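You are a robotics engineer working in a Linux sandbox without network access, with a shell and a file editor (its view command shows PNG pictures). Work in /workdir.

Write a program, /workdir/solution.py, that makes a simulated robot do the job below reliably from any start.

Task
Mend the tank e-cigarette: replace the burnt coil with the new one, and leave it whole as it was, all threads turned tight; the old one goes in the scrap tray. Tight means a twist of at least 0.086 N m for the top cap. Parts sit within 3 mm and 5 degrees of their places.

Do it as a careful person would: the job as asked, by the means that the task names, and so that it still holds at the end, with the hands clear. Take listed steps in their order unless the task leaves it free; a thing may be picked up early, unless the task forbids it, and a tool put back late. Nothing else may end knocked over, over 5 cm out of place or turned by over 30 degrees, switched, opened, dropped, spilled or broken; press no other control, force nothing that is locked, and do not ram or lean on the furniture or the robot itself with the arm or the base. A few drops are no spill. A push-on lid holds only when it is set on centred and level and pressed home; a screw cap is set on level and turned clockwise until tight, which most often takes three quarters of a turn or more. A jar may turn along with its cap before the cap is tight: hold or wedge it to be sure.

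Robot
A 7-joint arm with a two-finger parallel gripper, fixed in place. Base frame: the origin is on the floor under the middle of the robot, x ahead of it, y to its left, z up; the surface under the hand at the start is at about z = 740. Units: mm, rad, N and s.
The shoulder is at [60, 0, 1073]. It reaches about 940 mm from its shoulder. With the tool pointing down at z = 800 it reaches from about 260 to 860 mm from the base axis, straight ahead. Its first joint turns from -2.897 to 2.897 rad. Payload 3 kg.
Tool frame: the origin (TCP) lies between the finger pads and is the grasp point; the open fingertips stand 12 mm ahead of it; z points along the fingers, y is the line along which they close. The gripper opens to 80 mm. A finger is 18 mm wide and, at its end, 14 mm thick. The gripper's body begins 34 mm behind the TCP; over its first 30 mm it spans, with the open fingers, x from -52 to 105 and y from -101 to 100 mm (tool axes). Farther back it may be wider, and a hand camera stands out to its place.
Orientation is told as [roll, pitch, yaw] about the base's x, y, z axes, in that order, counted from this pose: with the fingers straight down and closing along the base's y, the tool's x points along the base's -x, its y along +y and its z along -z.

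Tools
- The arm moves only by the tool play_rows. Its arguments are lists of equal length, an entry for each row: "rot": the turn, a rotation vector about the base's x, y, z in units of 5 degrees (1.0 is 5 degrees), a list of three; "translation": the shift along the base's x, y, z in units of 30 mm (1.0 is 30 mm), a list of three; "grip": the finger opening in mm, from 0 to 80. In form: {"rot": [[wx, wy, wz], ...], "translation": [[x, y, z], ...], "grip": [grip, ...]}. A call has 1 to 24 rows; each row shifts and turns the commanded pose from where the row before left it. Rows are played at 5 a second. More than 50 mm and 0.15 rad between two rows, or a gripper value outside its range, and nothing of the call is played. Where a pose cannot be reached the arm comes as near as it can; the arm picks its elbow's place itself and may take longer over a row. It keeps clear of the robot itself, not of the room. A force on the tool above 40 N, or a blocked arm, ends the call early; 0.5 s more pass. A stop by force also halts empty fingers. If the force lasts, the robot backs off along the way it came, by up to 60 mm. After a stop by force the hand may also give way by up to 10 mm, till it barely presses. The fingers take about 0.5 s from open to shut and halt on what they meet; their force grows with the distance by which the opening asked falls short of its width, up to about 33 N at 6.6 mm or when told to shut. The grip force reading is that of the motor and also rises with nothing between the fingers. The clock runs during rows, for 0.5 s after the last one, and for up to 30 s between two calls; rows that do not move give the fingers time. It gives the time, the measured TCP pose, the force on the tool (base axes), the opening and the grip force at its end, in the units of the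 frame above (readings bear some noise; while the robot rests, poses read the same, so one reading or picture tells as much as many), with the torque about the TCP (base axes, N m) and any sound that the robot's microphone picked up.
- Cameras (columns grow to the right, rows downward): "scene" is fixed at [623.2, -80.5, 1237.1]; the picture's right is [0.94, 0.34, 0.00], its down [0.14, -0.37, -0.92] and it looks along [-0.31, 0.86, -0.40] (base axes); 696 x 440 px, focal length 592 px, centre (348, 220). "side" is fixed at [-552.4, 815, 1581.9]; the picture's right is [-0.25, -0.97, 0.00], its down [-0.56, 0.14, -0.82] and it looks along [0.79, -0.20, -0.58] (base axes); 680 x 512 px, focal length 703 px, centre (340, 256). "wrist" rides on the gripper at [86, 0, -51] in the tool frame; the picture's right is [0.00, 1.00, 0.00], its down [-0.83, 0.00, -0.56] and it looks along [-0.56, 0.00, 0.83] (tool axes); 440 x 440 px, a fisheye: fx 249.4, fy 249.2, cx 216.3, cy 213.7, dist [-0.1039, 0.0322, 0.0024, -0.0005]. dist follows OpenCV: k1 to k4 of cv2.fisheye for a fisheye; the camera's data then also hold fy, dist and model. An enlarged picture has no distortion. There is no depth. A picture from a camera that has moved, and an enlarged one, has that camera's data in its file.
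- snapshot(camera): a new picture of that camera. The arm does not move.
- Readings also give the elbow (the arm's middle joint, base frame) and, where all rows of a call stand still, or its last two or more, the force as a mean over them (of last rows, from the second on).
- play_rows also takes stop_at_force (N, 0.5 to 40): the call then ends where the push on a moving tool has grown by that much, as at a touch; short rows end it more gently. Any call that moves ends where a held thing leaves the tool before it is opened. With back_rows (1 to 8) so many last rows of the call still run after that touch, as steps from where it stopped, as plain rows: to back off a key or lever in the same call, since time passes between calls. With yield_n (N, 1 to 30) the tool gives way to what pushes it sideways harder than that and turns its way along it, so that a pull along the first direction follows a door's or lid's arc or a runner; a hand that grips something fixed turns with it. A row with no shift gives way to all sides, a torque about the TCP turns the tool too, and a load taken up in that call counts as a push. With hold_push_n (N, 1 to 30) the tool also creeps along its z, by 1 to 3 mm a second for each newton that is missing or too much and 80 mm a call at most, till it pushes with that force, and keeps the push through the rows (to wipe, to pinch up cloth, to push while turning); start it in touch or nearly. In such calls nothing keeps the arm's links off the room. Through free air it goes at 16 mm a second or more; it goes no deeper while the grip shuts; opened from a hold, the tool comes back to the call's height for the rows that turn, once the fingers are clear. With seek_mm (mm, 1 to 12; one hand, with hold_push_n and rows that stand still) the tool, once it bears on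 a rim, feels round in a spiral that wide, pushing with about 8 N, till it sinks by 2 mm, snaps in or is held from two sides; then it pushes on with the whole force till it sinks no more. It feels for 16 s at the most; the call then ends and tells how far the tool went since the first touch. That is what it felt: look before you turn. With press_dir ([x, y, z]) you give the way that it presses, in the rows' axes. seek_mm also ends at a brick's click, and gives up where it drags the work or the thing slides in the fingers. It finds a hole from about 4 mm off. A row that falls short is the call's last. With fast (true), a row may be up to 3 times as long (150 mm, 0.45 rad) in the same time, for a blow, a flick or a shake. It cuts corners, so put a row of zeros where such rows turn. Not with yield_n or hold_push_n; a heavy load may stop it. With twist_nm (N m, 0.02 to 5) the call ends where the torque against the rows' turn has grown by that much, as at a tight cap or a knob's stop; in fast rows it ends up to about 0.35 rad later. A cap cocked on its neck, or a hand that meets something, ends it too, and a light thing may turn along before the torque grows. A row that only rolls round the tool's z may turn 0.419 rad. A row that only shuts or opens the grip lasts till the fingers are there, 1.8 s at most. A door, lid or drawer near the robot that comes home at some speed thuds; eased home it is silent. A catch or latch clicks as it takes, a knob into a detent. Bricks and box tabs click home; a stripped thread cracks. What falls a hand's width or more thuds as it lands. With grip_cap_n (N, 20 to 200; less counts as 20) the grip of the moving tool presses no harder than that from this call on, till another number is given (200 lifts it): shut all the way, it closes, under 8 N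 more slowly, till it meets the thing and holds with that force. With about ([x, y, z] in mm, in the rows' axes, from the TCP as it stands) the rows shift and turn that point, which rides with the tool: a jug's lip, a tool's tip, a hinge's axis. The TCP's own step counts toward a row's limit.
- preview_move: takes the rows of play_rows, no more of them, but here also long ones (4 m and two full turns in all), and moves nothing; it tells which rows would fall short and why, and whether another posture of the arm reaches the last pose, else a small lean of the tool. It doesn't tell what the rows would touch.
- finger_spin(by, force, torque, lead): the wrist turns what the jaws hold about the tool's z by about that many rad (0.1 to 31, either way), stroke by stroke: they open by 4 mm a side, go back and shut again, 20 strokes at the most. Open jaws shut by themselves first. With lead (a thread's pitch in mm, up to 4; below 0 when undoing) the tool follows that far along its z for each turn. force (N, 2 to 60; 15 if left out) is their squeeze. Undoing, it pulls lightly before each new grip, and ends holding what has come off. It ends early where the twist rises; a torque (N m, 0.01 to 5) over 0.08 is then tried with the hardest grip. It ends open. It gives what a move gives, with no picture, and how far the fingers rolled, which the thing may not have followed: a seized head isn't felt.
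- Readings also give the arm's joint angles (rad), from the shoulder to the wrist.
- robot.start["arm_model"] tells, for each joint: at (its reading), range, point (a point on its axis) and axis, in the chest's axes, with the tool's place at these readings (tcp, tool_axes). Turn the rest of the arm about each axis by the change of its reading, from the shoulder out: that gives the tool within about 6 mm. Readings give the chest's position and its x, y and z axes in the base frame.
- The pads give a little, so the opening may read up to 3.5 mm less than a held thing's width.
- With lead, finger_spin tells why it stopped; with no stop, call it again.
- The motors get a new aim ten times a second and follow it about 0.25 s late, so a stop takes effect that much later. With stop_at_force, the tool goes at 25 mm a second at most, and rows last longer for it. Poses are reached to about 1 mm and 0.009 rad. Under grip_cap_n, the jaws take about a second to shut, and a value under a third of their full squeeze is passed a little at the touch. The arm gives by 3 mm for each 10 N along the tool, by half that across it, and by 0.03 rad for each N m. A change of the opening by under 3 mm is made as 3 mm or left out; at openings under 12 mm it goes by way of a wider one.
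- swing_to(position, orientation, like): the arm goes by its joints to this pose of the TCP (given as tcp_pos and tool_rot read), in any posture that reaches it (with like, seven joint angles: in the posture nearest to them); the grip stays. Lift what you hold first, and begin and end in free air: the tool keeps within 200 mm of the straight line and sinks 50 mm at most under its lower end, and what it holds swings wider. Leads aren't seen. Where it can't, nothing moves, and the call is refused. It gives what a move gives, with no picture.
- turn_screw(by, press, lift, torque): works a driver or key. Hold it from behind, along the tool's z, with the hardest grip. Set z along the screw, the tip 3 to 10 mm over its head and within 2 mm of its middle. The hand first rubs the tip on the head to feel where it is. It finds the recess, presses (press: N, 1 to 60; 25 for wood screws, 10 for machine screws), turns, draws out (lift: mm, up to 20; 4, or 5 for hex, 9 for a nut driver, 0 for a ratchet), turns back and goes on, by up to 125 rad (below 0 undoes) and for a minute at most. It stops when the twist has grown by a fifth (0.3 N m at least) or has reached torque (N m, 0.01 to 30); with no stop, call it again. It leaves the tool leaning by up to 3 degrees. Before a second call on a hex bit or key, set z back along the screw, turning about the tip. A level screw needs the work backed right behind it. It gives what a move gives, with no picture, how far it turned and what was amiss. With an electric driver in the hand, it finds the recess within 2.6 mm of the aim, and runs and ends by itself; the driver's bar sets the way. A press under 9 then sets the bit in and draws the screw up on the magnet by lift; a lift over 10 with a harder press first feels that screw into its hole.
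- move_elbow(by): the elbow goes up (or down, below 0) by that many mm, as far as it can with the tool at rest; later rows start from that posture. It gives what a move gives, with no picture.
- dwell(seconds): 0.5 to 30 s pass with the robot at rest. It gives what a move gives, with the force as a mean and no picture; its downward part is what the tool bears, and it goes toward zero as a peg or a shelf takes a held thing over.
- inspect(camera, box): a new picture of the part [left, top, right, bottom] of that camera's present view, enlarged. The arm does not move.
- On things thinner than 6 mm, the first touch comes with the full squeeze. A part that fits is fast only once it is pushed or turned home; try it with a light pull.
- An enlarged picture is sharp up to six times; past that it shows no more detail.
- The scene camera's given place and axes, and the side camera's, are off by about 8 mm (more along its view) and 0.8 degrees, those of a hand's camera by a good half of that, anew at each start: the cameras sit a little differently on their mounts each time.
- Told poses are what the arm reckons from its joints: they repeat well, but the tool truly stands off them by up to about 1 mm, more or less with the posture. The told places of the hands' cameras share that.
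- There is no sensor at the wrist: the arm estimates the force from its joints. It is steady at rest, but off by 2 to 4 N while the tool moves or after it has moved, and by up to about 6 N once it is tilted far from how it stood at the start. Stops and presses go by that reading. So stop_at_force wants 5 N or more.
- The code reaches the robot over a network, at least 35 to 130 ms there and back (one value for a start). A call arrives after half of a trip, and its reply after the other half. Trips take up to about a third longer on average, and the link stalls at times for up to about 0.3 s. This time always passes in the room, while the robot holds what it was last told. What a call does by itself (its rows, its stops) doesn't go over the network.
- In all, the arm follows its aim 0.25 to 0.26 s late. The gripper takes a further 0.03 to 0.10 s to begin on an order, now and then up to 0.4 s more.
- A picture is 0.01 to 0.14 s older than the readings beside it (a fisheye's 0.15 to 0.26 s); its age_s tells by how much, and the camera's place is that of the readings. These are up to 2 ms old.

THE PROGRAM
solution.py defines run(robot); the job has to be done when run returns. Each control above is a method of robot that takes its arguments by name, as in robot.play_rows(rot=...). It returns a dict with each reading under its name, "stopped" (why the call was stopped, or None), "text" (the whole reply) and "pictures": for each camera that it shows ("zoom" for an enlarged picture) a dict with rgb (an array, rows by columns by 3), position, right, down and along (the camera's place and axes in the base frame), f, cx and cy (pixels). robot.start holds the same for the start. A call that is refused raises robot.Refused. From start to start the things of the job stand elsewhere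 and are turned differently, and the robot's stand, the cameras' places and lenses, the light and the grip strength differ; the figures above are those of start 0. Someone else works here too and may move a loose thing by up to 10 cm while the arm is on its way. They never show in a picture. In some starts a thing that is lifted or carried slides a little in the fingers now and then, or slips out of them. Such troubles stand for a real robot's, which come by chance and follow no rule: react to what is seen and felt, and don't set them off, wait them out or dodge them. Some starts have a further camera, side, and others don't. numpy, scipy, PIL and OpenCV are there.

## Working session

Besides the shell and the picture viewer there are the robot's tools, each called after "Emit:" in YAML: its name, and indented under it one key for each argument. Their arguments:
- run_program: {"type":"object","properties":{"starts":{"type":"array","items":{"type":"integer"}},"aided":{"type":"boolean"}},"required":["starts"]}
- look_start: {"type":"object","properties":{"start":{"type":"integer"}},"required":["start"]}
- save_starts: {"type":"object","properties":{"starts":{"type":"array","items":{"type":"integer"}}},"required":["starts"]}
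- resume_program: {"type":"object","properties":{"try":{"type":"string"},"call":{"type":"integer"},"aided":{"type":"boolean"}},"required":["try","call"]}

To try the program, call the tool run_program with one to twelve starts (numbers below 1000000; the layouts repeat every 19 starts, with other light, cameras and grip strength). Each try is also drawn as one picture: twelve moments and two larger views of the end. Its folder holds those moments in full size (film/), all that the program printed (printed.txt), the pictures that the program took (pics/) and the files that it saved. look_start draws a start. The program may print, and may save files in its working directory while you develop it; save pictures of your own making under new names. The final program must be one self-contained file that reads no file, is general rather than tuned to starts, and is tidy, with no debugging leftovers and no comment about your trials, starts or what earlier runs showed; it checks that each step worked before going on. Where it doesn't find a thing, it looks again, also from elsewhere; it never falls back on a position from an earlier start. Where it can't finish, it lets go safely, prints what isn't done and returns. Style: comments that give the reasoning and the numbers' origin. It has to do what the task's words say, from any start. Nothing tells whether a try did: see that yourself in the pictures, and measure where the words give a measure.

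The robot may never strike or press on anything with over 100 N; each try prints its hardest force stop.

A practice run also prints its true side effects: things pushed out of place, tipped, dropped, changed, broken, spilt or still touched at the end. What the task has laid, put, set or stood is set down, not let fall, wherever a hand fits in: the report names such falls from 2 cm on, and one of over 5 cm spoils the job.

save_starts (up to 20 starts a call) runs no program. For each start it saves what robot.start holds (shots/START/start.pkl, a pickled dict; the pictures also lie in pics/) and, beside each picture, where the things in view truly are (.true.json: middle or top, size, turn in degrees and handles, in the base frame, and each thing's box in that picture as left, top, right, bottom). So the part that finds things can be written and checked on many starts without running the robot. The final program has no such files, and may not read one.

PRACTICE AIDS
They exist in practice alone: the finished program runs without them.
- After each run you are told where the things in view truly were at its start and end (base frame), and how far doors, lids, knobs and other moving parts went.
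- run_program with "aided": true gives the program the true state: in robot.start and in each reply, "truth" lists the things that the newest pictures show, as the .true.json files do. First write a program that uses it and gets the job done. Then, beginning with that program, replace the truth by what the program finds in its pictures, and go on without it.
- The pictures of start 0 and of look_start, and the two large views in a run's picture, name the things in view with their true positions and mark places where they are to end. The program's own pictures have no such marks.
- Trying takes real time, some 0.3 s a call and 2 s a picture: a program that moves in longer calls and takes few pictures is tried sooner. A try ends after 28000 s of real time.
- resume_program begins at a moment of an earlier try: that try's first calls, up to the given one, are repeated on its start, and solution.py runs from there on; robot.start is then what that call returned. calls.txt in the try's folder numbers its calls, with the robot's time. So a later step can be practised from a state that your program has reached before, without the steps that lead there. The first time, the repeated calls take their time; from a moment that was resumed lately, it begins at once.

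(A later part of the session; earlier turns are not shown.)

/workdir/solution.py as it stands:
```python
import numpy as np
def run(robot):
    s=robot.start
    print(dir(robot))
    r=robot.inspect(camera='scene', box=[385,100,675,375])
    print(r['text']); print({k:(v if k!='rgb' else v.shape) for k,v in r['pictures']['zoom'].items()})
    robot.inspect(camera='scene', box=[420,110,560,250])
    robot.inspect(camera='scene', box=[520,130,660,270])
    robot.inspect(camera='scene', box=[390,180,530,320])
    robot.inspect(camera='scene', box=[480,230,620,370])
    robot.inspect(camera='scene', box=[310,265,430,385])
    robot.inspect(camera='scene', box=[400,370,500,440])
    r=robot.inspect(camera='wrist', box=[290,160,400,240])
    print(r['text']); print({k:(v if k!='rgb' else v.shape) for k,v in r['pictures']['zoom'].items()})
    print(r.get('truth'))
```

Emit:
run_program:
  starts: [0]
  aided: true

```text
start 0: the program ran to its end; ended at 1 s after 8 calls; force stops 0; side effects: none; picture: runs/002_start0/film.png
truly, at the start (base frame, mm): tank glass middle [424.0, 566.0, 846.0], turned -45.0 degrees; new coil middle [555.0, 520.0, 747.0], turned -102.0 degrees; top cap middle [424.0, 566.0, 855.0], turned -45.0 degrees; mouthpiece middle [424.0, 566.0, 877.0], turned -45.0 degrees; scrap tray top [269.0, 721.0, 744.0], turned -45.0 degrees; returned e-cigarette middle [418.0, 572.0, 793.0], turned -45.0 degrees; coil block middle [537.0, 438.0, 748.0], turned -45.0 degrees
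truly, at the end (base frame, mm): tank glass middle [424.0, 566.0, 846.0], turned -45.0 degrees; new coil middle [555.0, 520.0, 747.0], turned -102.0 degrees; top cap middle [424.0, 566.0, 855.0], turned -45.0 degrees; mouthpiece middle [424.0, 566.0, 877.0], turned -45.0 degrees; scrap tray top [269.0, 721.0, 744.0], turned -45.0 degrees; returned e-cigarette middle [418.0, 572.0, 793.0], turned -45.0 degrees; coil block middle [537.0, 438.0, 748.0], turned -45.0 degrees
['Refused', '__class__', '__delattr__', '__dict__', '__dir__', '__doc__', '__eq__', '__firstlineno__', '__format__', '__ge__', '__getattr__', '__getattribute__', '__getstate__', '__gt__', '__hash__', '__init__', '__init_subclass__', '__le__', '__lt__', '__module__', '__ne__', '__new__', '__reduce__', '__reduce_ex__', '__repr__', '__setattr__', '__sizeof__', '__static_attributes__', '__str__', '__subclasshook__', '__weakref__', '_answer', '_n', 'start']
1.60 times; it has an f, cx and cy of its own
{'position': array([ 623.2,  -80.5, 1237.1]), 'right': array([0.9403, 0.3404, 0.    ]), 'down': array([ 0.1357, -0.3748, -0.9171]), 'along': array([-0.3122,  0.8624, -0.3986]), 'f': 947.1, 'cx': 139.2, 'cy': 192.0, 'age_s': 0.081, 'rgb': (440, 696, 3)}
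2.51 times; it has an f, cx and cy of its own
{'position': array([ 251.5,  296.8, 1158.4]), 'right': array([ 0.002 ,  1.    , -0.0012]), 'down': array([ 0.8278, -0.001 ,  0.5611]), 'along': array([ 0.5611, -0.0022, -0.8278]), 'f': 625.8, 'cx': -192.8, 'cy': 268.0, 'age_s': 0.249, 'rgb': (440, 440, 3)}
[{'name': 'tank glass', 'centre': [424.0, 566.0, 846.0], 'size': [25.0, 25.0, 24.0], 'yaw': -45.0, 'tilt': 0, 'foot_top_z': [833.0, 858.0]}, {'name': 'new coil', 'centre': [555.0, 520.0, 747.0], 'size': [14.0, 14.0, 21.0], 'yaw': -102.0, 'tilt': 93, 'foot_top_z': [739.0, 755.0]}, {'name': 'top cap', 'centre': [424.0, 566.0, 855.0], 'size': [26.0, 26.0, 34.0], 'yaw': -45.0, 'tilt': 0, 'foot_top_z': [837.0, 872.0]}, {'name': 'mouthpiece', 'centre': [424.0, 566.0, 877.0], 'size': [14.0, 14.0, 22.0], 'yaw': -45.0, 'tilt': 0, 'foot_top_z': [866.0, 888.0]}, {'name': 'scrap tray', 'top': [269.0, 721.0, 744.0], 'size': [104.0, 74.0], 'yaw': -45.0}, {'name': 'returned e-cigarette', 'centre': [418.0, 572.0, 793.0], 'size': [48.0, 28.0, 95.0], 'yaw': -45.0, 'tilt': 0, 'foot_top_z': [746.0, 841.0]}, {'name': 'coil block', 'centre': [537.0, 438.0, 748.0], 'size': [50.0, 40.0, 16.0], 'yaw': -45.0, 'tilt': 0, 'foot_top_z': [740.0, 756.0]}]
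```

```bash
cd /workdir; ls -R runs/002_start0; cat runs/002_start0/calls.txt; python3 -c "
import cv2,numpy as np,glob
fs=sorted(glob.glob('runs/002_start0/pics/*zoom*.png'))
ims=[cv2.imread(f) for f in fs]
ims=[np.pad(i,((0,440-i.shape[0]),(0,696-i.shape[1]),(0,0))) for i in ims]
cv2.imwrite('dev/a.png',np.vstack([np.hstack(ims[r*2:r*2+2]) for r in range(4)]))
"
```

```text
runs/002_start0:
calls.txt
film
film.png
pics
printed.txt
solution.py

runs/002_start0/film:
00_0s.png
01_0s.png
02_0s.png
03_0s.png
04_0s.png
05_0s.png
06_1s.png
07_1s.png
08_1s.png
09_1s.png
10_1s.png
11_1s.png

runs/002_start0/pics:
000_scene.json
000_scene.png
000_side.json
000_side.png
000_wrist.json
000_wrist.png
001_zoom.json
001_zoom.png
002_zoom.json
002_zoom.png
003_zoom.json
003_zoom.png
004_zoom.json
004_zoom.png
005_zoom.json
005_zoom.png
006_zoom.json
006_zoom.png
007_zoom.json
007_zoom.png
008_zoom.json
008_zoom.png
1 0.1 s inspect
2 0.2 s inspect
3 0.4 s inspect
4 0.5 s inspect
5 0.6 s inspect
6 0.7 s inspect
7 0.8 s inspect
8 0.9 s inspect
```

View /workdir/dev/a.png

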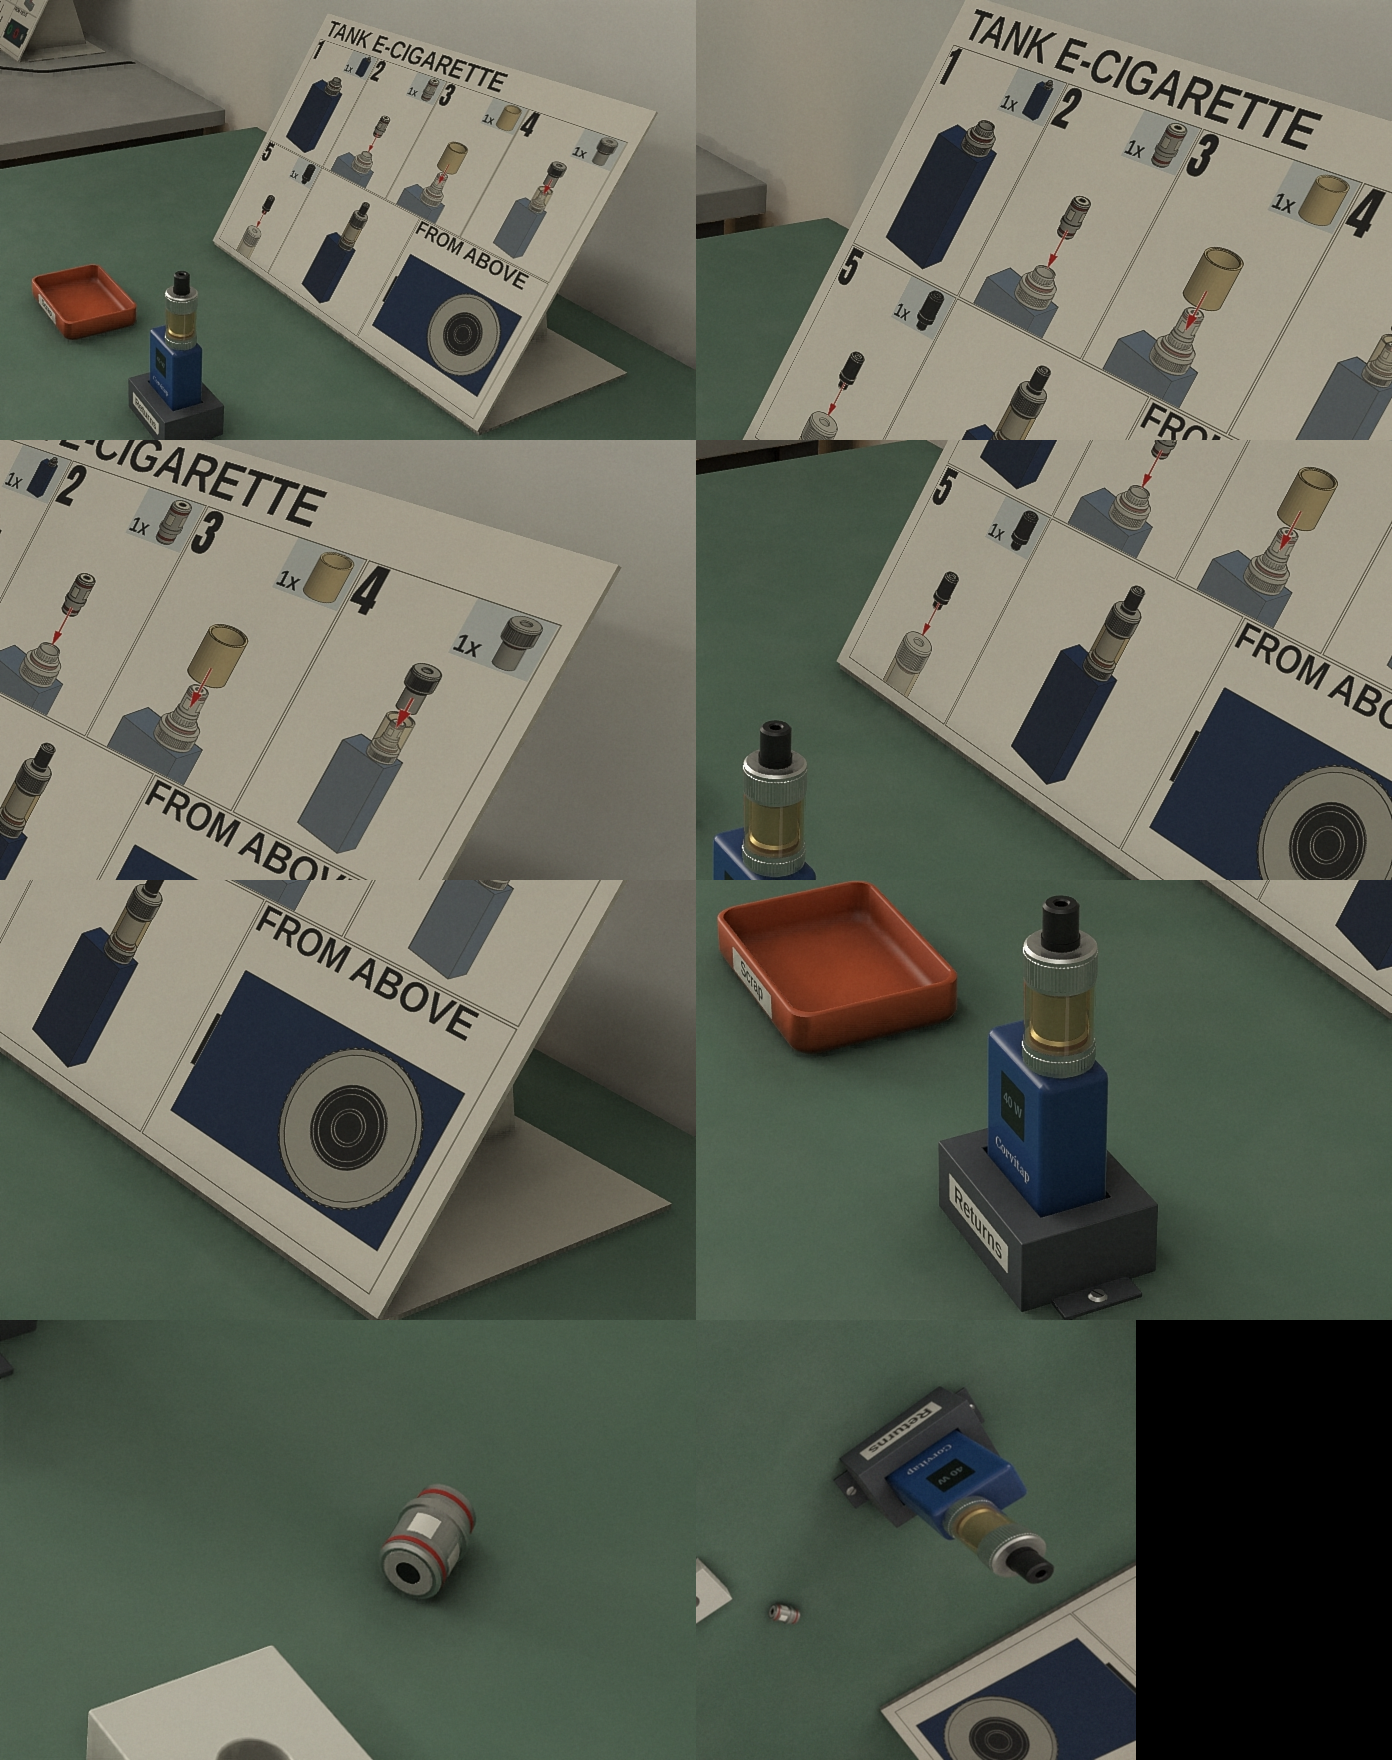

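```bash
cd /workdir; cat > dev/lib0.py <<'EOF'
import numpy as np, cv2, pickle
from scipy.spatial.transform import Rotation as Rot
np.set_printoptions(precision=3, suppress=True, linewidth=160)
R0=np.diag([-1.,1,-1])
def rot_of(r): return Rot.from_euler('xyz',r['tool_rot']).as_matrix()@R0
def Rz(a): return Rot.from_rotvec([0,0,a]).as_matrix()
def Ry(a): return Rot.from_rotvec([0,a,0]).as_matrix()
def tool(yaw,pitch=0): return Rz(yaw)@Ry(pitch)@R0
def brief(r): return ' | '.join(l for l in r['text'].split('\n') if not l.startswith(('chest','elbow')))
class Arm:
    def __init__(s,robot):
        s.rb=robot; s.r=robot.start; s.grip=float(min(80,s.r['opening'])); s.truth={}
        s.note(s.r)
    def note(s,r,tag=''):
        if 'tcp_pos' in r: s.r=r
        for t in r.get('truth') or []: s.truth[t['name']]=t
        if tag: print(tag,brief(r))
        return r
    @property
    def p(s): return np.array(s.r['tcp_pos'],float)
    @property
    def R(s): return rot_of(s.r)
    def rows(s,dp,dw,n,grip=None,tag='rows',**k):
        if grip is not None: s.grip=float(grip)
        return s.note(s.rb.play_rows(rot=[list(map(float,np.array(dw)/n/np.radians(5)))]*n,translation=[list(map(float,np.array(dp)/n/30))]*n,grip=[s.grip]*n,**k),tag)
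    def go(s,p,R=None,grip=None,step=40,tag='go',**k):
        for it in range(4):
            dp=np.array(p,float)-s.p
            dw=np.zeros(3) if R is None else Rot.from_matrix(R@s.R.T).as_rotvec()
            n=int(max(1,np.ceil(np.linalg.norm(dp)/step),np.ceil(np.linalg.norm(dw)/0.13)))
            if n<=24: return s.rows(dp,dw,n,grip,tag,**k)
            s.rows(dp*24/n,dw*24/n,24,grip,tag,**k)
    def zoom(s,pt,half,cam='wrist'):
        pic=s.r['pictures'][cam] if cam in s.r.get('pictures',{}) else s.rb.snapshot(camera=cam)['pictures'][cam]
        u=project(pic,np.array([pt],float))[0]
        h,w=pic['rgb'].shape[:2]
        box=[int(max(0,u[0]-half)),int(max(0,u[1]-half)),int(min(w,u[0]+half)),int(min(h,u[1]+half))]
        r=s.rb.inspect(camera=cam,box=box); s.note(r)
        print('zoom',box,r['text'],r['pictures']['zoom']['f'])
        return r['pictures']['zoom']
def project(pic,P):
    A=np.array([pic['right'],pic['down'],pic['along']]); q=(P-pic['position'])@A.T
    if pic.get('model')=='fisheye':
        r=np.hypot(q[:,0],q[:,1]); th=np.arctan2(r,q[:,2]); k=pic['dist']
        d=th*(1+k[0]*th**2+k[1]*th**4+k[2]*th**6+k[3]*th**8)/np.maximum(r,1e-9)
        return np.c_[pic['f']*d*q[:,0]+pic['cx'],pic['fy']*d*q[:,1]+pic['cy']]
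    return np.c_[pic['f']*q[:,0]/q[:,2]+pic['cx'],pic['f']*q[:,1]/q[:,2]+pic['cy']]
EOF
cat > dev/e1.py <<'EOF'
def run(robot):
    a=Arm(robot)
    E=np.array(a.truth['top cap']['centre']); C=np.array(a.truth['new coil']['centre']); B=np.array(a.truth['coil block']['centre'])
    y=np.radians(45)
    r=a.go([E[0]-60,E[1]-60,1000],tool(y))
    print(r.keys(), r['pictures'].keys())
    a.go([E[0],E[1],920],tool(y))
    a.go([E[0],E[1],920],tool(y))
    a.zoom(E,45)
    a.go([C[0],C[1],920],tool(y))
    a.go([C[0],C[1],790],tool(y))
    a.zoom(C,37)
    a.go([C[0],C[1],790],tool(0))
    a.zoom(C,37)
    a.go([B[0],B[1],790],tool(y))
    a.zoom(B,60)
    a.go([B[0],B[1],960],tool(y))
    # board
    a.go([E[0]-20,E[1]+20,960],tool(y,-0.5))
    r=a.r
    for box in ([100,150,220,270],[220,150,340,270],[160,200,280,320],[260,200,380,320]):
        robot.inspect(camera='wrist',box=box)
EOF
cat dev/lib0.py dev/e1.py > solution.py
cat > dev/mont.py <<'EOF'
import sys,cv2,numpy as np,glob,os
# usage: mont.py out cols scale files...
out,cols,sc=sys.argv[1],int(sys.argv[2]),float(sys.argv[3]); fs=sys.argv[4:]
ims=[cv2.imread(f) for f in fs]
ims=[cv2.resize(i,None,fx=sc,fy=sc,interpolation=cv2.INTER_AREA if sc<1 else cv2.INTER_CUBIC) for i in ims]
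h=max(i.shape[0] for i in ims);w=max(i.shape[1] for i in ims)
ims=[np.pad(i,((0,h-i.shape[0]),(0,w-i.shape[1]),(0,0))) for i in ims]
for f,i in zip(fs,ims): cv2.putText(i,'/'.join([f.split('/')[-3][:14] if f.count('/')>1 else '',os.path.basename(f)[:-4]]),(3,14),0,0.45,(0,255,255),1)
while len(ims)%cols: ims.append(np.zeros_like(ims[0]))
cv2.imwrite(out,np.vstack([np.hstack(ims[r:r+cols]) for r in range(0,len(ims),cols)]))
EOF
```

```text
(no output)
```

Emit:
run_program:
  starts: [0]
  aided: true

```text
start 0: the program ran to its end; ended at 16 s after 21 calls; force stops 0; side effects: none; picture: runs/003_start0/film.png
truly, at the start (base frame, mm): tank glass middle [424.0, 566.0, 846.0], turned -45.0 degrees; new coil middle [555.0, 520.0, 747.0], turned -102.0 degrees; top cap middle [424.0, 566.0, 855.0], turned -45.0 degrees; mouthpiece middle [424.0, 566.0, 877.0], turned -45.0 degrees; scrap tray top [269.0, 721.0, 744.0], turned -45.0 degrees; returned e-cigarette middle [418.0, 572.0, 793.0], turned -45.0 degrees; coil block middle [537.0, 438.0, 748.0], turned -45.0 degrees
truly, at the end (base frame, mm): tank glass middle [424.0, 566.0, 846.0], turned -45.0 degrees; new coil middle [555.0, 520.0, 747.0], turned -102.0 degrees; top cap middle [424.0, 566.0, 855.0], turned -45.0 degrees; mouthpiece middle [424.0, 566.0, 877.0], turned -45.0 degrees; scrap tray top [269.0, 721.0, 744.0], turned -45.0 degrees; returned e-cigarette middle [418.0, 572.0, 793.0], turned -45.0 degrees; scrap tray middle [269.0, 721.0, 751.0], turned -45.0 degrees; coil block middle [537.0, 438.0, 748.0], turned -45.0 degrees; tank leaflet middle [575.0, 848.0, 873.0], turned -42.0 degrees
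f: [2.269, -4.363]
go time_s: 4.0 | tcp_pos: [423.6, 566.4, 920.0] | tool_rot: [0.004, -0.005, 0.784] | wrist_force: [1.0, -1.9, -1.8] | torque: [0.32, 0.13, -0.01] | opening: 79.9 | gripper_force: 0.0 | joint angles: [1.089, 0.539, -0.101, 1.709, 0.07, 0.89, 0.175] | joints allow a turn about the tool's z of: [2.269, -4.363]
zoom [169, 178, 259, 268] 4.71 times; it has an f, cx and cy of its own 1175.9
go time_s: 5.6 | tcp_pos: [554.6, 519.1, 919.7] | tool_rot: [-0.002, 0.002, 0.787] | wrist_force: [0.6, -1.7, -3.5] | torque: [0.21, 0.15, 0.0] | opening: 79.9 | gripper_force: 0.0 | joint angles: [0.901, 0.682, -0.115, 1.47, 0.086, 0.997, -0.023] | joints allow a turn about the tool's z of: [2.269, -4.014]
go time_s: 7.0 | tcp_pos: [555.6, 520.5, 790.5] | tool_rot: [-0.002, 0.002, 0.785] | wrist_force: [1.4, -1.8, -1.9] | torque: [0.15, 0.15, 0.0] | opening: 79.9 | gripper_force: 0.0 | joint angles: [0.897, 0.901, -0.11, 1.445, 0.117, 0.805, -0.038] | joints allow a turn about the tool's z of: [2.443, -4.014]
zoom [178, 210, 252, 284] 5.68 times; it has an f, cx and cy of its own 1417.1
go time_s: 9.3 | tcp_pos: [554.8, 519.2, 789.2] | tool_rot: [0.002, 0.002, -0.007] | wrist_force: [0.6, -1.3, -1.9] | torque: [0.29, 0.13, -0.01] | opening: 79.9 | gripper_force: 0.1 | joint angles: [1.0, 0.913, -0.239, 1.45, 0.265, 0.81, 0.674] | joints allow a turn about the tool's z of: [1.571, -4.887]
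zoom [178, 214, 252, 288] 5.64 times; it has an f, cx and cy of its own 1406.9
go time_s: 11.6 | tcp_pos: [537.3, 438.2, 790.4] | tool_rot: [-0.003, -0.007, 0.787] | wrist_force: [1.4, -0.2, -2.9] | torque: [0.06, 0.34, 0.07] | opening: 79.9 | gripper_force: 0.1 | joint angles: [0.855, 0.709, -0.117, 1.813, 0.126, 0.62, -0.124] | joints allow a turn about the tool's z of: [2.618, -4.189]
zoom [155, 187, 275, 307] 3.34 times; it has an f, cx and cy of its own 833.7
go time_s: 13.4 | tcp_pos: [536.2, 438.2, 959.9] | tool_rot: [0.004, 0.0, 0.787] | wrist_force: [1.4, -2.0, -2.5] | torque: [0.3, 0.23, -0.08] | opening: 79.9 | gripper_force: 0.0 | joint angles: [0.859, 0.414, -0.129, 1.799, 0.07, 0.934, -0.087] | joints allow a turn about the tool's z of: [2.618, -4.189]
go time_s: 15.0 | tcp_pos: [405.2, 585.9, 959.8] | tool_rot: [-0.002, -0.501, 0.787] | wrist_force: [3.0, -1.1, -1.6] | torque: [0.17, 0.28, 0.15] | opening: 79.9 | gripper_force: 0.0 | joint angles: [1.272, 0.382, -0.246, 2.049, -0.18, 0.243, 0.443] | joints allow a turn about the tool's z of: [2.443, -4.712]
```

```bash
cd /workdir; cat runs/003_start0/printed.txt | head -5; ls runs/003_start0/pics/*.png | xargs -n1 basename | tr '\n' ' '; python3 dev/mont.py dev/a.png 4 1 runs/003_start0/pics/*zoom.png
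```

```text
go time_s: 2.0 | tcp_pos: [364.1, 506.6, 999.6] | tool_rot: [-0.004, 0.007, 0.789] | wrist_force: [0.8, -1.7, -1.8] | torque: [0.19, 0.06, -0.08] | opening: 79.9 | gripper_force: 0.2 | joint angles: [1.098, 0.206, -0.072, 1.991, 0.016, 0.951, 0.23] | joints allow a turn about the tool's z of: [1.92, -3.84]
dict_keys(['stopped', 'text', 'time_s', 'tcp_pos', 'tool_rot', 'wrist_force', 'torque', 'opening', 'gripper_force', 'joint angles', 'elbow', "joints allow a turn about the tool's z of", 'chest position', 'chest axes', 'truth', 'pictures']) dict_keys([])
go time_s: 3.2 | tcp_pos: [424.5, 565.6, 920.4] | tool_rot: [0.002, -0.004, 0.784] | wrist_force: [1.4, -1.5, -0.7] | torque: [0.26, 0.08, -0.03] | opening: 79.9 | gripper_force: 0.1 | joint angles: [1.087, 0.539, -0.101, 1.707, 0.07, 0.895, 0.171] | joints allow a turn about the tool's z of: [2.269, -4.363]
go time_s: 4.0 | tcp_pos: [423.6, 566.4, 920.0] | tool_rot: [0.004, -0.005, 0.784] | wrist_force: [1.0, -1.9, -1.8] | torque: [0.32, 0.13, -0.01] | opening: 79.9 | gripper_force: 0.0 | joint angles: [1.089, 0.539, -0.101, 1.709, 0.07, 0.89, 0.175] | joints allow a turn about the tool's z of: [2.269, -4.363]
zoom [169, 178, 259, 268] 4.71 times; it has an f, cx and cy of its own 1175.9
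000_scene.png 000_side.png 000_wrist.png 004_wrist.png 005_zoom.png 009_wrist.png 010_zoom.png 012_wrist.png 013_zoom.png 016_wrist.png 017_zoom.png 020_zoom.png 021_zoom.png 022_zoom.png 023_zoom.png 
```

View /workdir/dev/a.png

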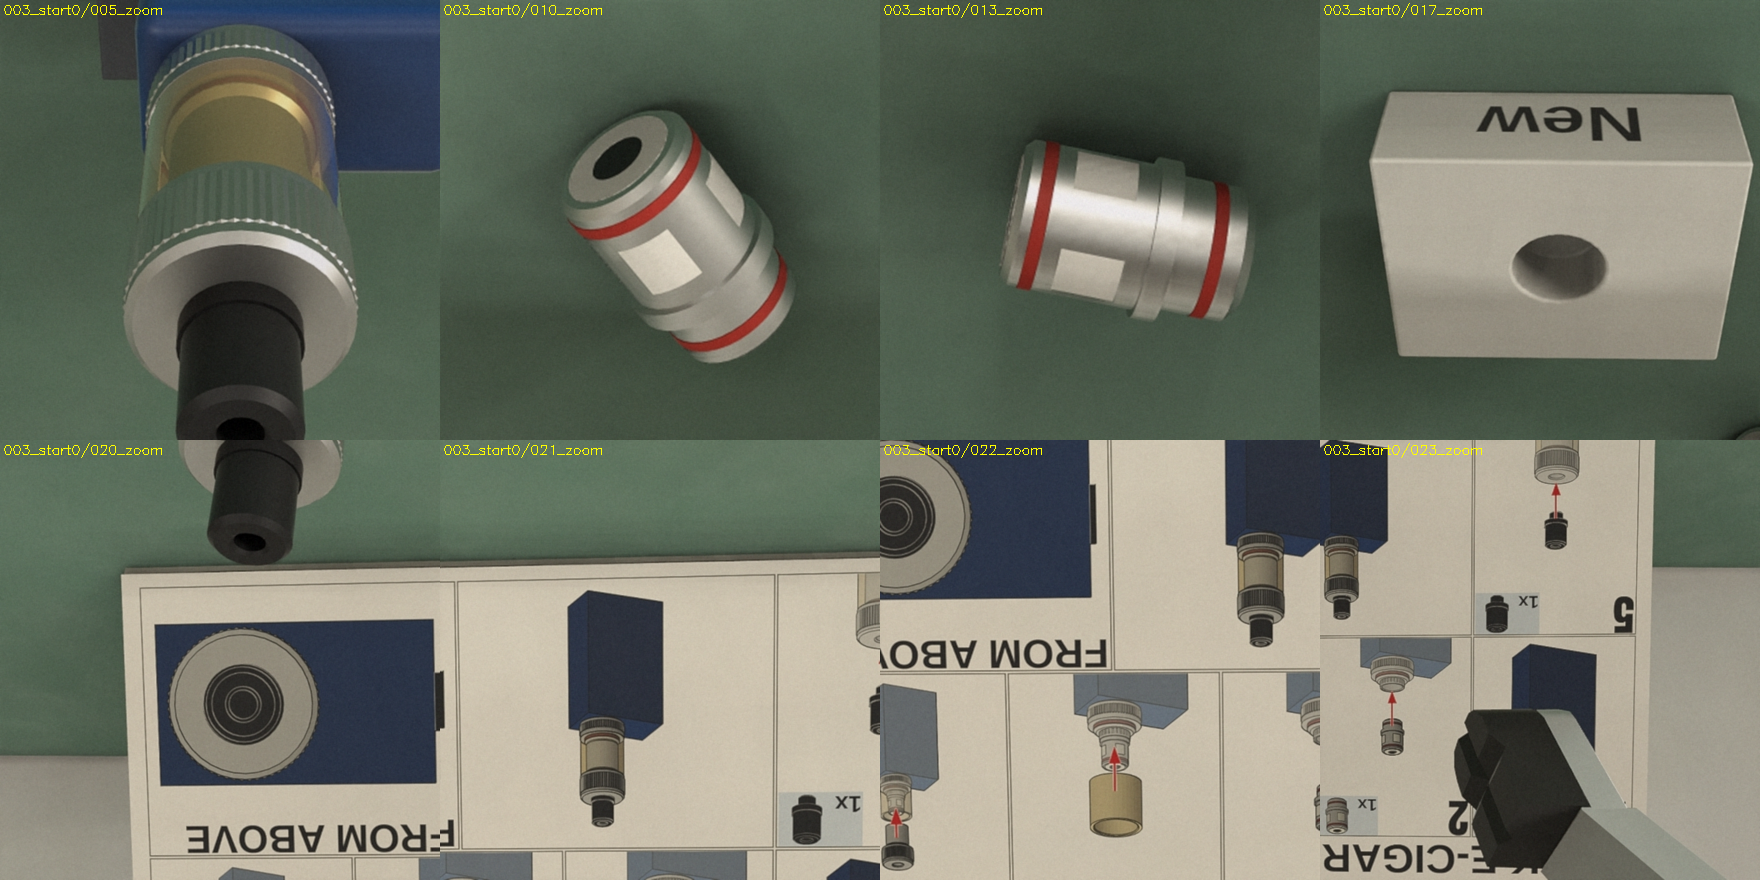

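View /workdir/runs/003_start0/film.png

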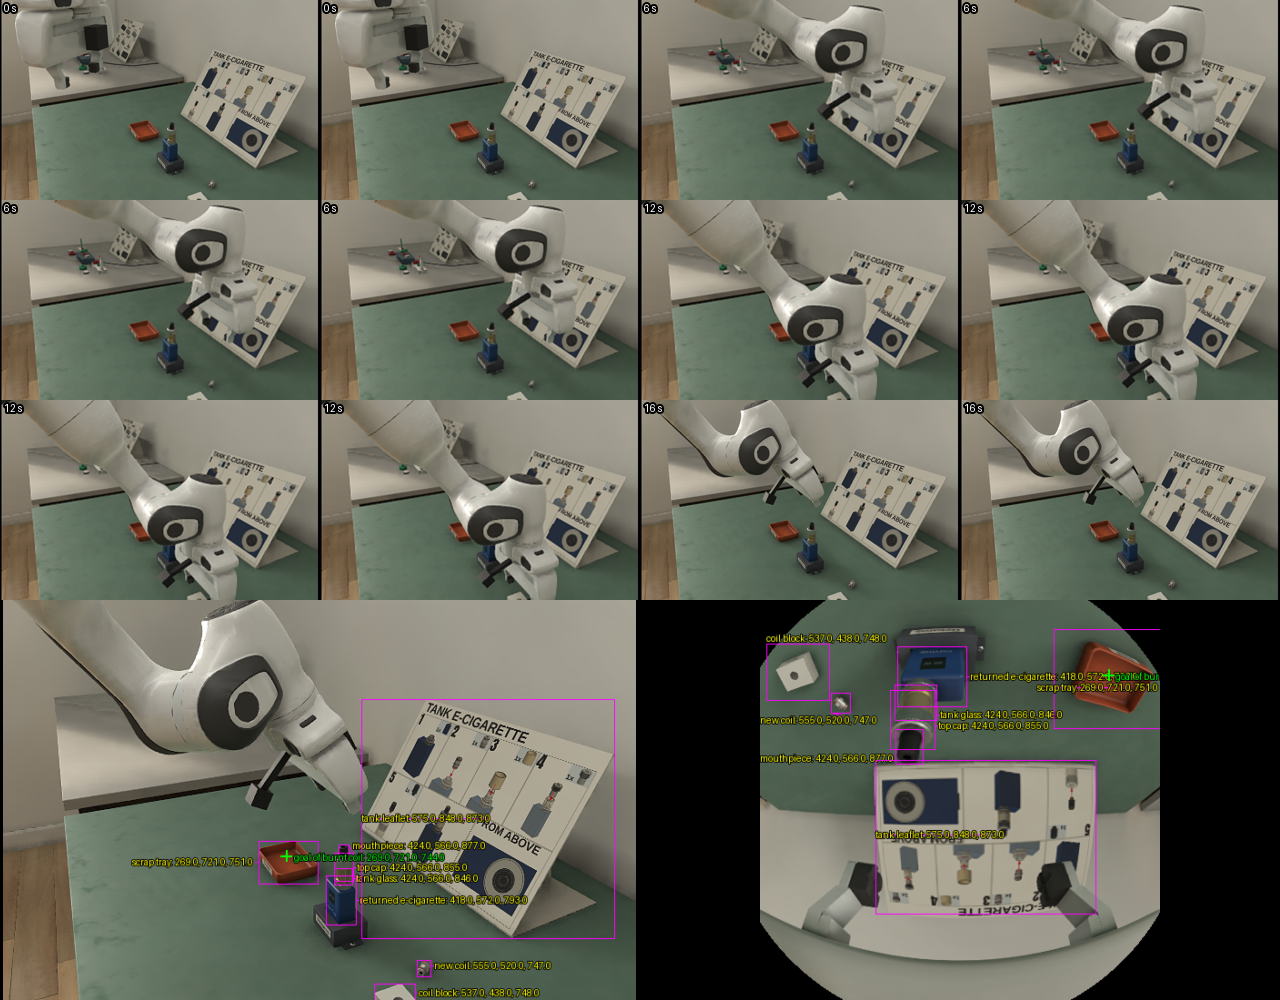

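```bash
cd /workdir; cat > dev/e2.py <<'EOF'
def run(robot):
    a=Arm(robot)
    E=np.array(a.truth['top cap']['centre']); C=np.array(a.truth['new coil']['centre']); B=np.array(a.truth['coil block']['centre'])
    y=np.radians(45)
    a.go([E[0],E[1],930],tool(y))
    for i in range(3): a.rows([0,0,0],[0,0,0],1,tag='zero')
    for i in range(4): a.rows([0.3,0,0],[0,0,0],1,tag='x+.3')
    for i in range(4): a.rows([-0.3,0,0],[0,0,0],2,tag='x-.3')
    for i in range(3): a.rows([0,0,0],[0.003,0,0],1,tag='r+')
    for i in range(3): a.rows([0,0,0],[-0.003,0,0],1,tag='r-')
    a.note(robot.dwell(seconds=2),'dwell')
    a.go([E[0],E[1],871],tool(y),grip=45)
    a.zoom(E+[0,0,10],60)
    a.rows([0,0,0],[0,0,0],1,grip=0,tag='shut',grip_cap_n=20)
    a.zoom(E+[0,0,10],60)
    a.note(robot.finger_spin(by=-20,force=25,lead=-1.0),'spin')
    a.zoom(E+[0,0,10],60)
    robot.inspect(camera='scene',box=[320,250,430,360])
    print(a.truth)
EOF
cat dev/lib0.py dev/e2.py > solution.py
```

```text
(no output)
```

Emit:
run_program:
  starts: [0]
  aided: true

```text
start 0: the program ran to its end; ended at 88 s after 29 calls; force stops 0; side effects: tk top is still touched; picture: runs/004_start0/film.png
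truly, at the start (base frame, mm): tank glass middle [424.0, 566.0, 846.0], turned -45.0 degrees; new coil middle [555.0, 520.0, 747.0], turned -102.0 degrees; top cap middle [424.0, 566.0, 855.0], turned -45.0 degrees; mouthpiece middle [424.0, 566.0, 877.0], turned -45.0 degrees; scrap tray top [269.0, 721.0, 744.0], turned -45.0 degrees; returned e-cigarette middle [418.0, 572.0, 793.0], turned -45.0 degrees; coil block middle [537.0, 438.0, 748.0], turned -45.0 degrees
truly, at the end (base frame, mm): tank glass middle [424.0, 566.0, 846.0], turned -44.0 degrees; new coil middle [555.0, 520.0, 747.0], turned -102.0 degrees; top cap middle [424.0, 566.0, 861.0], turned -174.0 degrees; mouthpiece middle [424.0, 566.0, 884.0], turned -174.0 degrees; burnt coil middle [424.0, 565.0, 845.0], turned -45.0 degrees; scrap tray top [269.0, 721.0, 744.0], turned -45.0 degrees; returned e-cigarette middle [418.0, 572.0, 793.0], turned -45.0 degrees; coil block middle [537.0, 438.0, 748.0], turned -45.0 degrees; scrap tray middle [269.0, 721.0, 751.0], turned -45.0 degrees; tank leaflet middle [575.0, 848.0, 873.0], turned -42.0 degrees
| opening: 45.0 | gripper_force: 0.1 | joint angles: [1.061, 0.621, -0.07, 1.707, 0.051, 0.819, 0.185] | joints allow a turn about the tool's z of: [2.269, -4.363]
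zoom [155, 246, 275, 366] 2.80 times; it has an f, cx and cy of its own 697.2
shut time_s: 22.4 | tcp_pos: [424.4, 566.1, 870.9] | tool_rot: [-0.005, 0.002, 0.786] | wrist_force: [1.0, 0.6, -0.7] | mean force: [0.99, 0.64, -0.92] | torque: [0.01, 0.2, -0.02] | opening: 25.2 | gripper_force: 20.0 | joint angles: [1.061, 0.62, -0.07, 1.71, 0.049, 0.817, 0.185] | joints allow a turn about the tool's z of: [2.269, -4.363]
zoom [155, 247, 275, 367] 2.78 times; it has an f, cx and cy of its own 693.6
spin time_s: 87.7 | tcp_pos: [424.2, 565.2, 879.9] | tool_rot: [0.0, 0.004, -1.473] | wrist_force: [1.1, -0.5, -3.3] | torque: [0.26, 0.21, -0.11] | opening: 25.2 | gripper_force: 22.5 | joint angles: [0.293, 0.824, 0.852, 1.679, -0.723, 0.979, -3.402] | fingers rolled: -16.581 | strokes: 6 | stopped: it has come off its thread and is still held
zoom [156, 232, 276, 352] 2.98 times; it has an f, cx and cy of its own 743.3
{'tank glass': {'name': 'tank glass', 'centre': [424.0, 566.0, 846.0], 'size': [25.0, 25.0, 24.0], 'yaw': -44.0, 'tilt': 0, 'foot_top_z': [833.0, 858.0]}, 'new coil': {'name': 'new coil', 'centre': [555.0, 520.0, 747.0], 'size': [14.0, 14.0, 21.0], 'yaw': -102.0, 'tilt': 93, 'foot_top_z': [739.0, 755.0]}, 'top cap': {'name': 'top cap', 'centre': [424.0, 566.0, 861.0], 'size': [26.0, 26.0, 34.0], 'yaw': -174.0, 'tilt': 0, 'foot_top_z': [844.0, 879.0]}, 'mouthpiece': {'name': 'mouthpiece', 'centre': [424.0, 566.0, 884.0], 'size': [14.0, 14.0, 22.0], 'yaw': -174.0, 'tilt': 0, 'foot_top_z': [873.0, 895.0]}, 'scrap tray': {'name': 'scrap tray', 'centre': [269.0, 721.0, 751.0], 'size': [110.0, 80.0, 22.0], 'yaw': -45.0, 'tilt': 0, 'foot_top_z': [740.0, 762.0]}, 'returned e-cigarette': {'name': 'returned e-cigarette', 'centre': [418.0, 572.0, 793.0], 'size': [48.0, 28.0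, 95.0], 'yaw': -45.0, 'tilt': 0, 'foot_top_z': [746.0, 841.0]}, 'coil block': {'name': 'coil block', 'centre': [537.0, 438.0, 748.0], 'size': [50.0, 40.0, 16.0], 'yaw': -45.0, 'tilt': 0, 'foot_top_z': [740.0, 756.0]}, 'tank leaflet': {'name': 'tank leaflet', 'centre': [575.0, 848.0, 873.0], 'size': [420.0, 193.0, 265.0], 'yaw': -42.0, 'tilt': 0, 'foot_top_z': [740.0, 1005.0]}, 'burnt coil': {'name': 'burnt coil', 'centre': [424.0, 565.0, 845.0], 'size': [14.0, 14.0, 21.0], 'yaw': -45.0, 'tilt': 0, 'foot_top_z': [834.0, 855.0]}}
```

```bash
cd /workdir; cut -c1-200 runs/004_start0/printed.txt | head -22;  python3 dev/mont.py dev/a.png 4 1 runs/004_start0/pics/*zoom.png
```

```text
go time_s: 2.6 | tcp_pos: [423.4, 565.8, 928.6] | tool_rot: [-0.005, 0.005, 0.787] | wrist_force: [0.3, -2.3, -1.6] | torque: [0.24, 0.14, -0.02] | opening: 79.9 | gripper_force: 0.2 | joint angles: [
zero time_s: 3.4 | tcp_pos: [423.6, 565.7, 929.1] | tool_rot: [-0.003, 0.004, 0.785] | wrist_force: [0.2, -2.4, -1.6] | mean force: [0.28, -2.38, -1.56] | torque: [0.24, 0.15, -0.02] | opening: 79.9 |
zero time_s: 4.2 | tcp_pos: [423.6, 565.7, 929.1] | tool_rot: [-0.003, 0.004, 0.785] | wrist_force: [0.3, -2.5, -1.5] | mean force: [0.25, -2.37, -1.56] | torque: [0.25, 0.15, -0.02] | opening: 79.9 |
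zero time_s: 5.0 | tcp_pos: [423.6, 565.7, 929.1] | tool_rot: [-0.003, 0.004, 0.785] | wrist_force: [0.2, -2.3, -1.6] | mean force: [0.24, -2.36, -1.59] | torque: [0.23, 0.14, -0.02] | opening: 79.9 |
x+.3 time_s: 5.8 | tcp_pos: [424.7, 566.1, 928.9] | tool_rot: [-0.003, 0.004, 0.785] | wrist_force: [0.2, -2.3, -2.2] | torque: [0.24, 0.14, -0.07] | opening: 79.9 | gripper_force: 0.1 | joint angles:
x+.3 time_s: 6.6 | tcp_pos: [424.7, 566.1, 929.1] | tool_rot: [-0.003, 0.004, 0.785] | wrist_force: [0.1, -2.3, -2.1] | torque: [0.23, 0.13, -0.08] | opening: 79.9 | gripper_force: 0.0 | joint angles:
x+.3 time_s: 7.4 | tcp_pos: [424.7, 566.1, 929.1] | tool_rot: [-0.003, 0.004, 0.785] | wrist_force: [0.2, -2.4, -2.2] | torque: [0.25, 0.14, -0.07] | opening: 79.9 | gripper_force: 0.0 | joint angles:
x+.3 time_s: 8.2 | tcp_pos: [425.6, 566.1, 928.9] | tool_rot: [-0.005, 0.004, 0.785] | wrist_force: [-0.1, -2.2, -2.1] | torque: [0.22, 0.13, -0.07] | opening: 79.9 | gripper_force: 0.1 | joint angles
x-.3 time_s: 9.2 | tcp_pos: [425.2, 566.3, 929.2] | tool_rot: [-0.003, 0.004, 0.785] | wrist_force: [-0.2, -2.1, -2.0] | torque: [0.22, 0.09, -0.08] | opening: 79.9 | gripper_force: 0.1 | joint angles
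x-.3 time_s: 10.2 | tcp_pos: [425.2, 566.2, 929.2] | tool_rot: [-0.003, 0.004, 0.785] | wrist_force: [-0.3, -2.2, -2.0] | torque: [0.23, 0.09, -0.08] | opening: 79.9 | gripper_force: 0.0 | joint angle
x-.3 time_s: 11.2 | tcp_pos: [425.2, 566.3, 929.2] | tool_rot: [-0.003, 0.004, 0.785] | wrist_force: [-0.2, -2.1, -2.1] | torque: [0.21, 0.1, -0.07] | opening: 79.9 | gripper_force: 0.0 | joint angles
x-.3 time_s: 12.2 | tcp_pos: [424.2, 566.4, 929.5] | tool_rot: [-0.003, 0.002, 0.785] | wrist_force: [0.4, -2.0, -1.2] | torque: [0.21, 0.13, -0.03] | opening: 79.9 | gripper_force: 0.0 | joint angles
r+ time_s: 13.0 | tcp_pos: [424.3, 566.3, 929.6] | tool_rot: [0.004, -0.002, 0.786] | wrist_force: [0.8, -1.9, -1.7] | torque: [0.24, 0.21, -0.07] | opening: 79.9 | gripper_force: 0.1 | joint angles: 
r+ time_s: 13.8 | tcp_pos: [424.2, 566.3, 929.4] | tool_rot: [0.004, -0.002, 0.786] | wrist_force: [0.8, -1.9, -1.6] | torque: [0.24, 0.21, -0.07] | opening: 79.9 | gripper_force: 0.1 | joint angles: 
r+ time_s: 14.6 | tcp_pos: [424.2, 566.3, 929.4] | tool_rot: [0.004, -0.002, 0.786] | wrist_force: [0.8, -1.9, -1.6] | torque: [0.24, 0.21, -0.07] | opening: 79.9 | gripper_force: 0.0 | joint angles: 
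r- time_s: 15.4 | tcp_pos: [424.2, 566.3, 929.4] | tool_rot: [0.004, -0.002, 0.786] | wrist_force: [0.8, -1.9, -1.6] | torque: [0.23, 0.21, -0.07] | opening: 79.9 | gripper_force: 0.2 | joint angles: 
r- time_s: 16.2 | tcp_pos: [424.2, 566.3, 929.4] | tool_rot: [0.004, -0.002, 0.786] | wrist_force: [0.8, -1.8, -1.6] | torque: [0.22, 0.22, -0.07] | opening: 79.9 | gripper_force: 0.0 | joint angles: 
r- time_s: 17.0 | tcp_pos: [424.2, 566.3, 929.4] | tool_rot: [0.004, -0.002, 0.786] | wrist_force: [0.8, -1.8, -1.6] | torque: [0.22, 0.21, -0.07] | opening: 79.9 | gripper_force: 0.0 | joint angles: 
dwell time_s: 19.6 | tcp_pos: [424.2, 566.3, 929.4] | tool_rot: [0.004, -0.002, 0.786] | wrist_force: [0.8, -1.9, -1.5] | mean force: [0.81, -1.87, -1.59] | torque: [0.23, 0.2, -0.07] | opening: 79.9 
go time_s: 20.6 | tcp_pos: [424.5, 566.6, 871.0] | tool_rot: [-0.003, 0.004, 0.786] | wrist_force: [0.7, 0.5, -0.8] | torque: [0.03, 0.19, -0.03] | opening: 45.0 | gripper_force: 0.1 | joint angles: [
zoom [155, 246, 275, 366] 2.80 times; it has an f, cx and cy of its own 697.2
shut time_s: 22.4 | tcp_pos: [424.4, 566.1, 870.9] | tool_rot: [-0.005, 0.002, 0.786] | wrist_force: [1.0, 0.6, -0.7] | mean force: [0.99, 0.64, -0.92] | torque: [0.01, 0.2, -0.02] | opening: 25.2 | g
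```

View /workdir/dev/a.png

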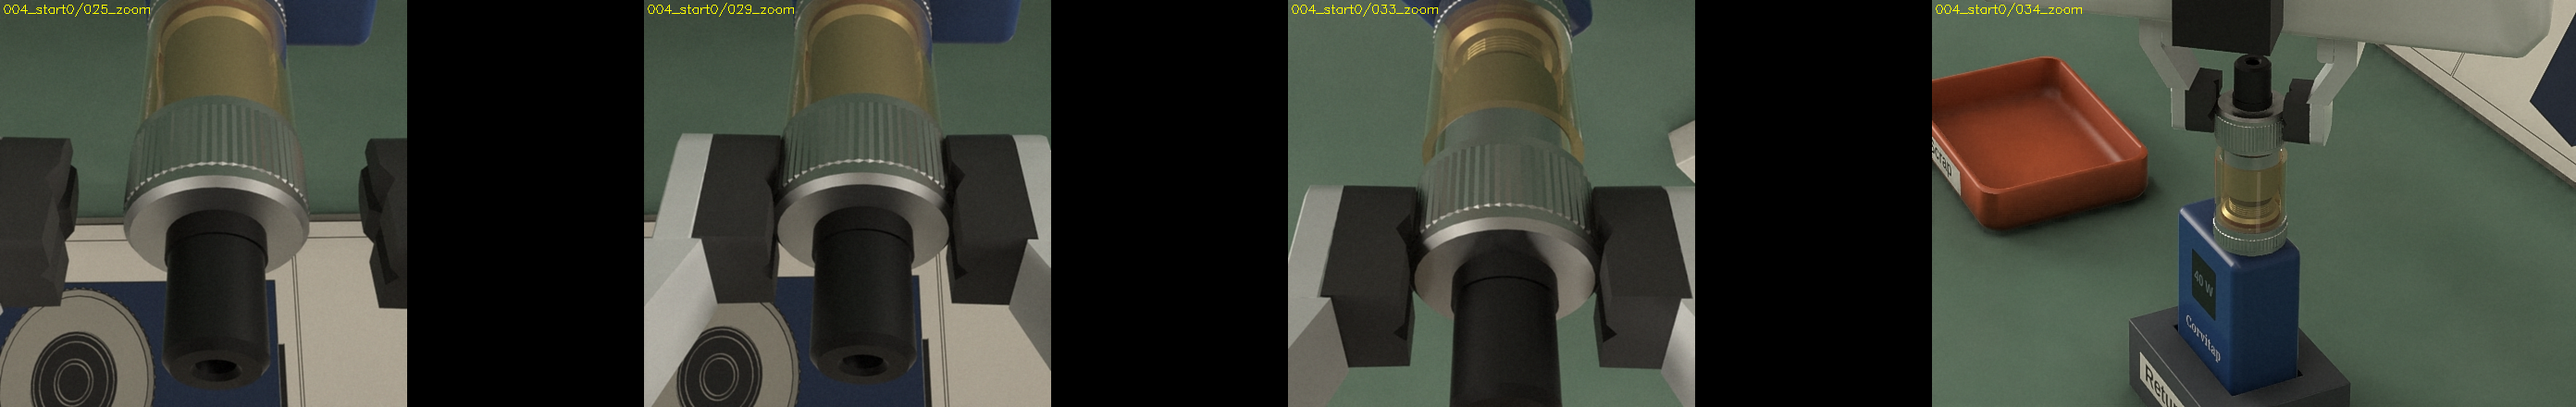

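```bash
cd /workdir; tail -8 runs/004_start0/calls.txt; cat > dev/e3.py <<'EOF'
def run(robot):
    a=Arm(robot); a.grip=0
    E=np.array([424.3,565.7,855]); y=np.radians(45)
    a.rows([0,0,30],[0,0,0],6,tag='lift')
    robot.inspect(camera='scene',box=[330,235,420,325])
    a.go([E[0],E[1],930],tool(-0.3))
    a.go([E[0],E[1],930],tool(y))
    robot.inspect(camera='scene',box=[335,220,410,295])
    robot.inspect(camera='scene',box=[335,265,410,340])
    a.zoom(a.p+[0,0,-15],60)
    P=E[:2]+np.array([-100,-100])
    a.go([P[0],P[1],930])
    a.go([P[0],P[1],790])
    a.rows([0,0,-20],[0,0,0],10,tag='down',stop_at_force=5)
    a.zoom(a.p+[0,0,-15],60)
    a.rows([0,0,0],[0,0,0],1,grip=45,tag='open')
    a.zoom(a.p+[0,0,-15],60)
    a.go([P[0],P[1],930])
    a.go([E[0],E[1],930])
    a.go([E[0],E[1],885])
    a.zoom(E+[0,0,-10],45)
    a.go([E[0],E[1],852])
    a.rows([0,0,0],[0,0,0],1,grip=0,tag='shut',grip_cap_n=20)
    for i in range(5): a.rows([0,0,2],[0,0,0],2,tag='pull')
    a.rows([0,0,30],[0,0,0],6,tag='lift')
    robot.inspect(camera='scene',box=[335,265,410,340])
    print(a.truth)
EOF
cat dev/lib0.py dev/e3.py > solution.py
python3 -c "
import cv2
i=cv2.imread('runs/003_start0/pics/023_zoom.png')[230:440,100:340]
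j=cv2.imread('runs/004_start0/pics/034_zoom.png')[40:250,250:490]
cv2.imwrite('dev/a.png',cv2.resize(cv2.hconcat([cv2.convertScaleAbs(i,alpha=2.5),cv2.convertScaleAbs(j,alpha=2.5)]),None,fx=3,fy=3,interpolation=cv2.INTER_CUBIC))"
```

```text
22 20.8 s inspect
23 22.4 s play_rows
24 22.5 s snapshot
25 22.6 s inspect
26 87.7 s finger_spin
27 87.8 s snapshot
28 87.9 s inspect
29 88.0 s inspect
```

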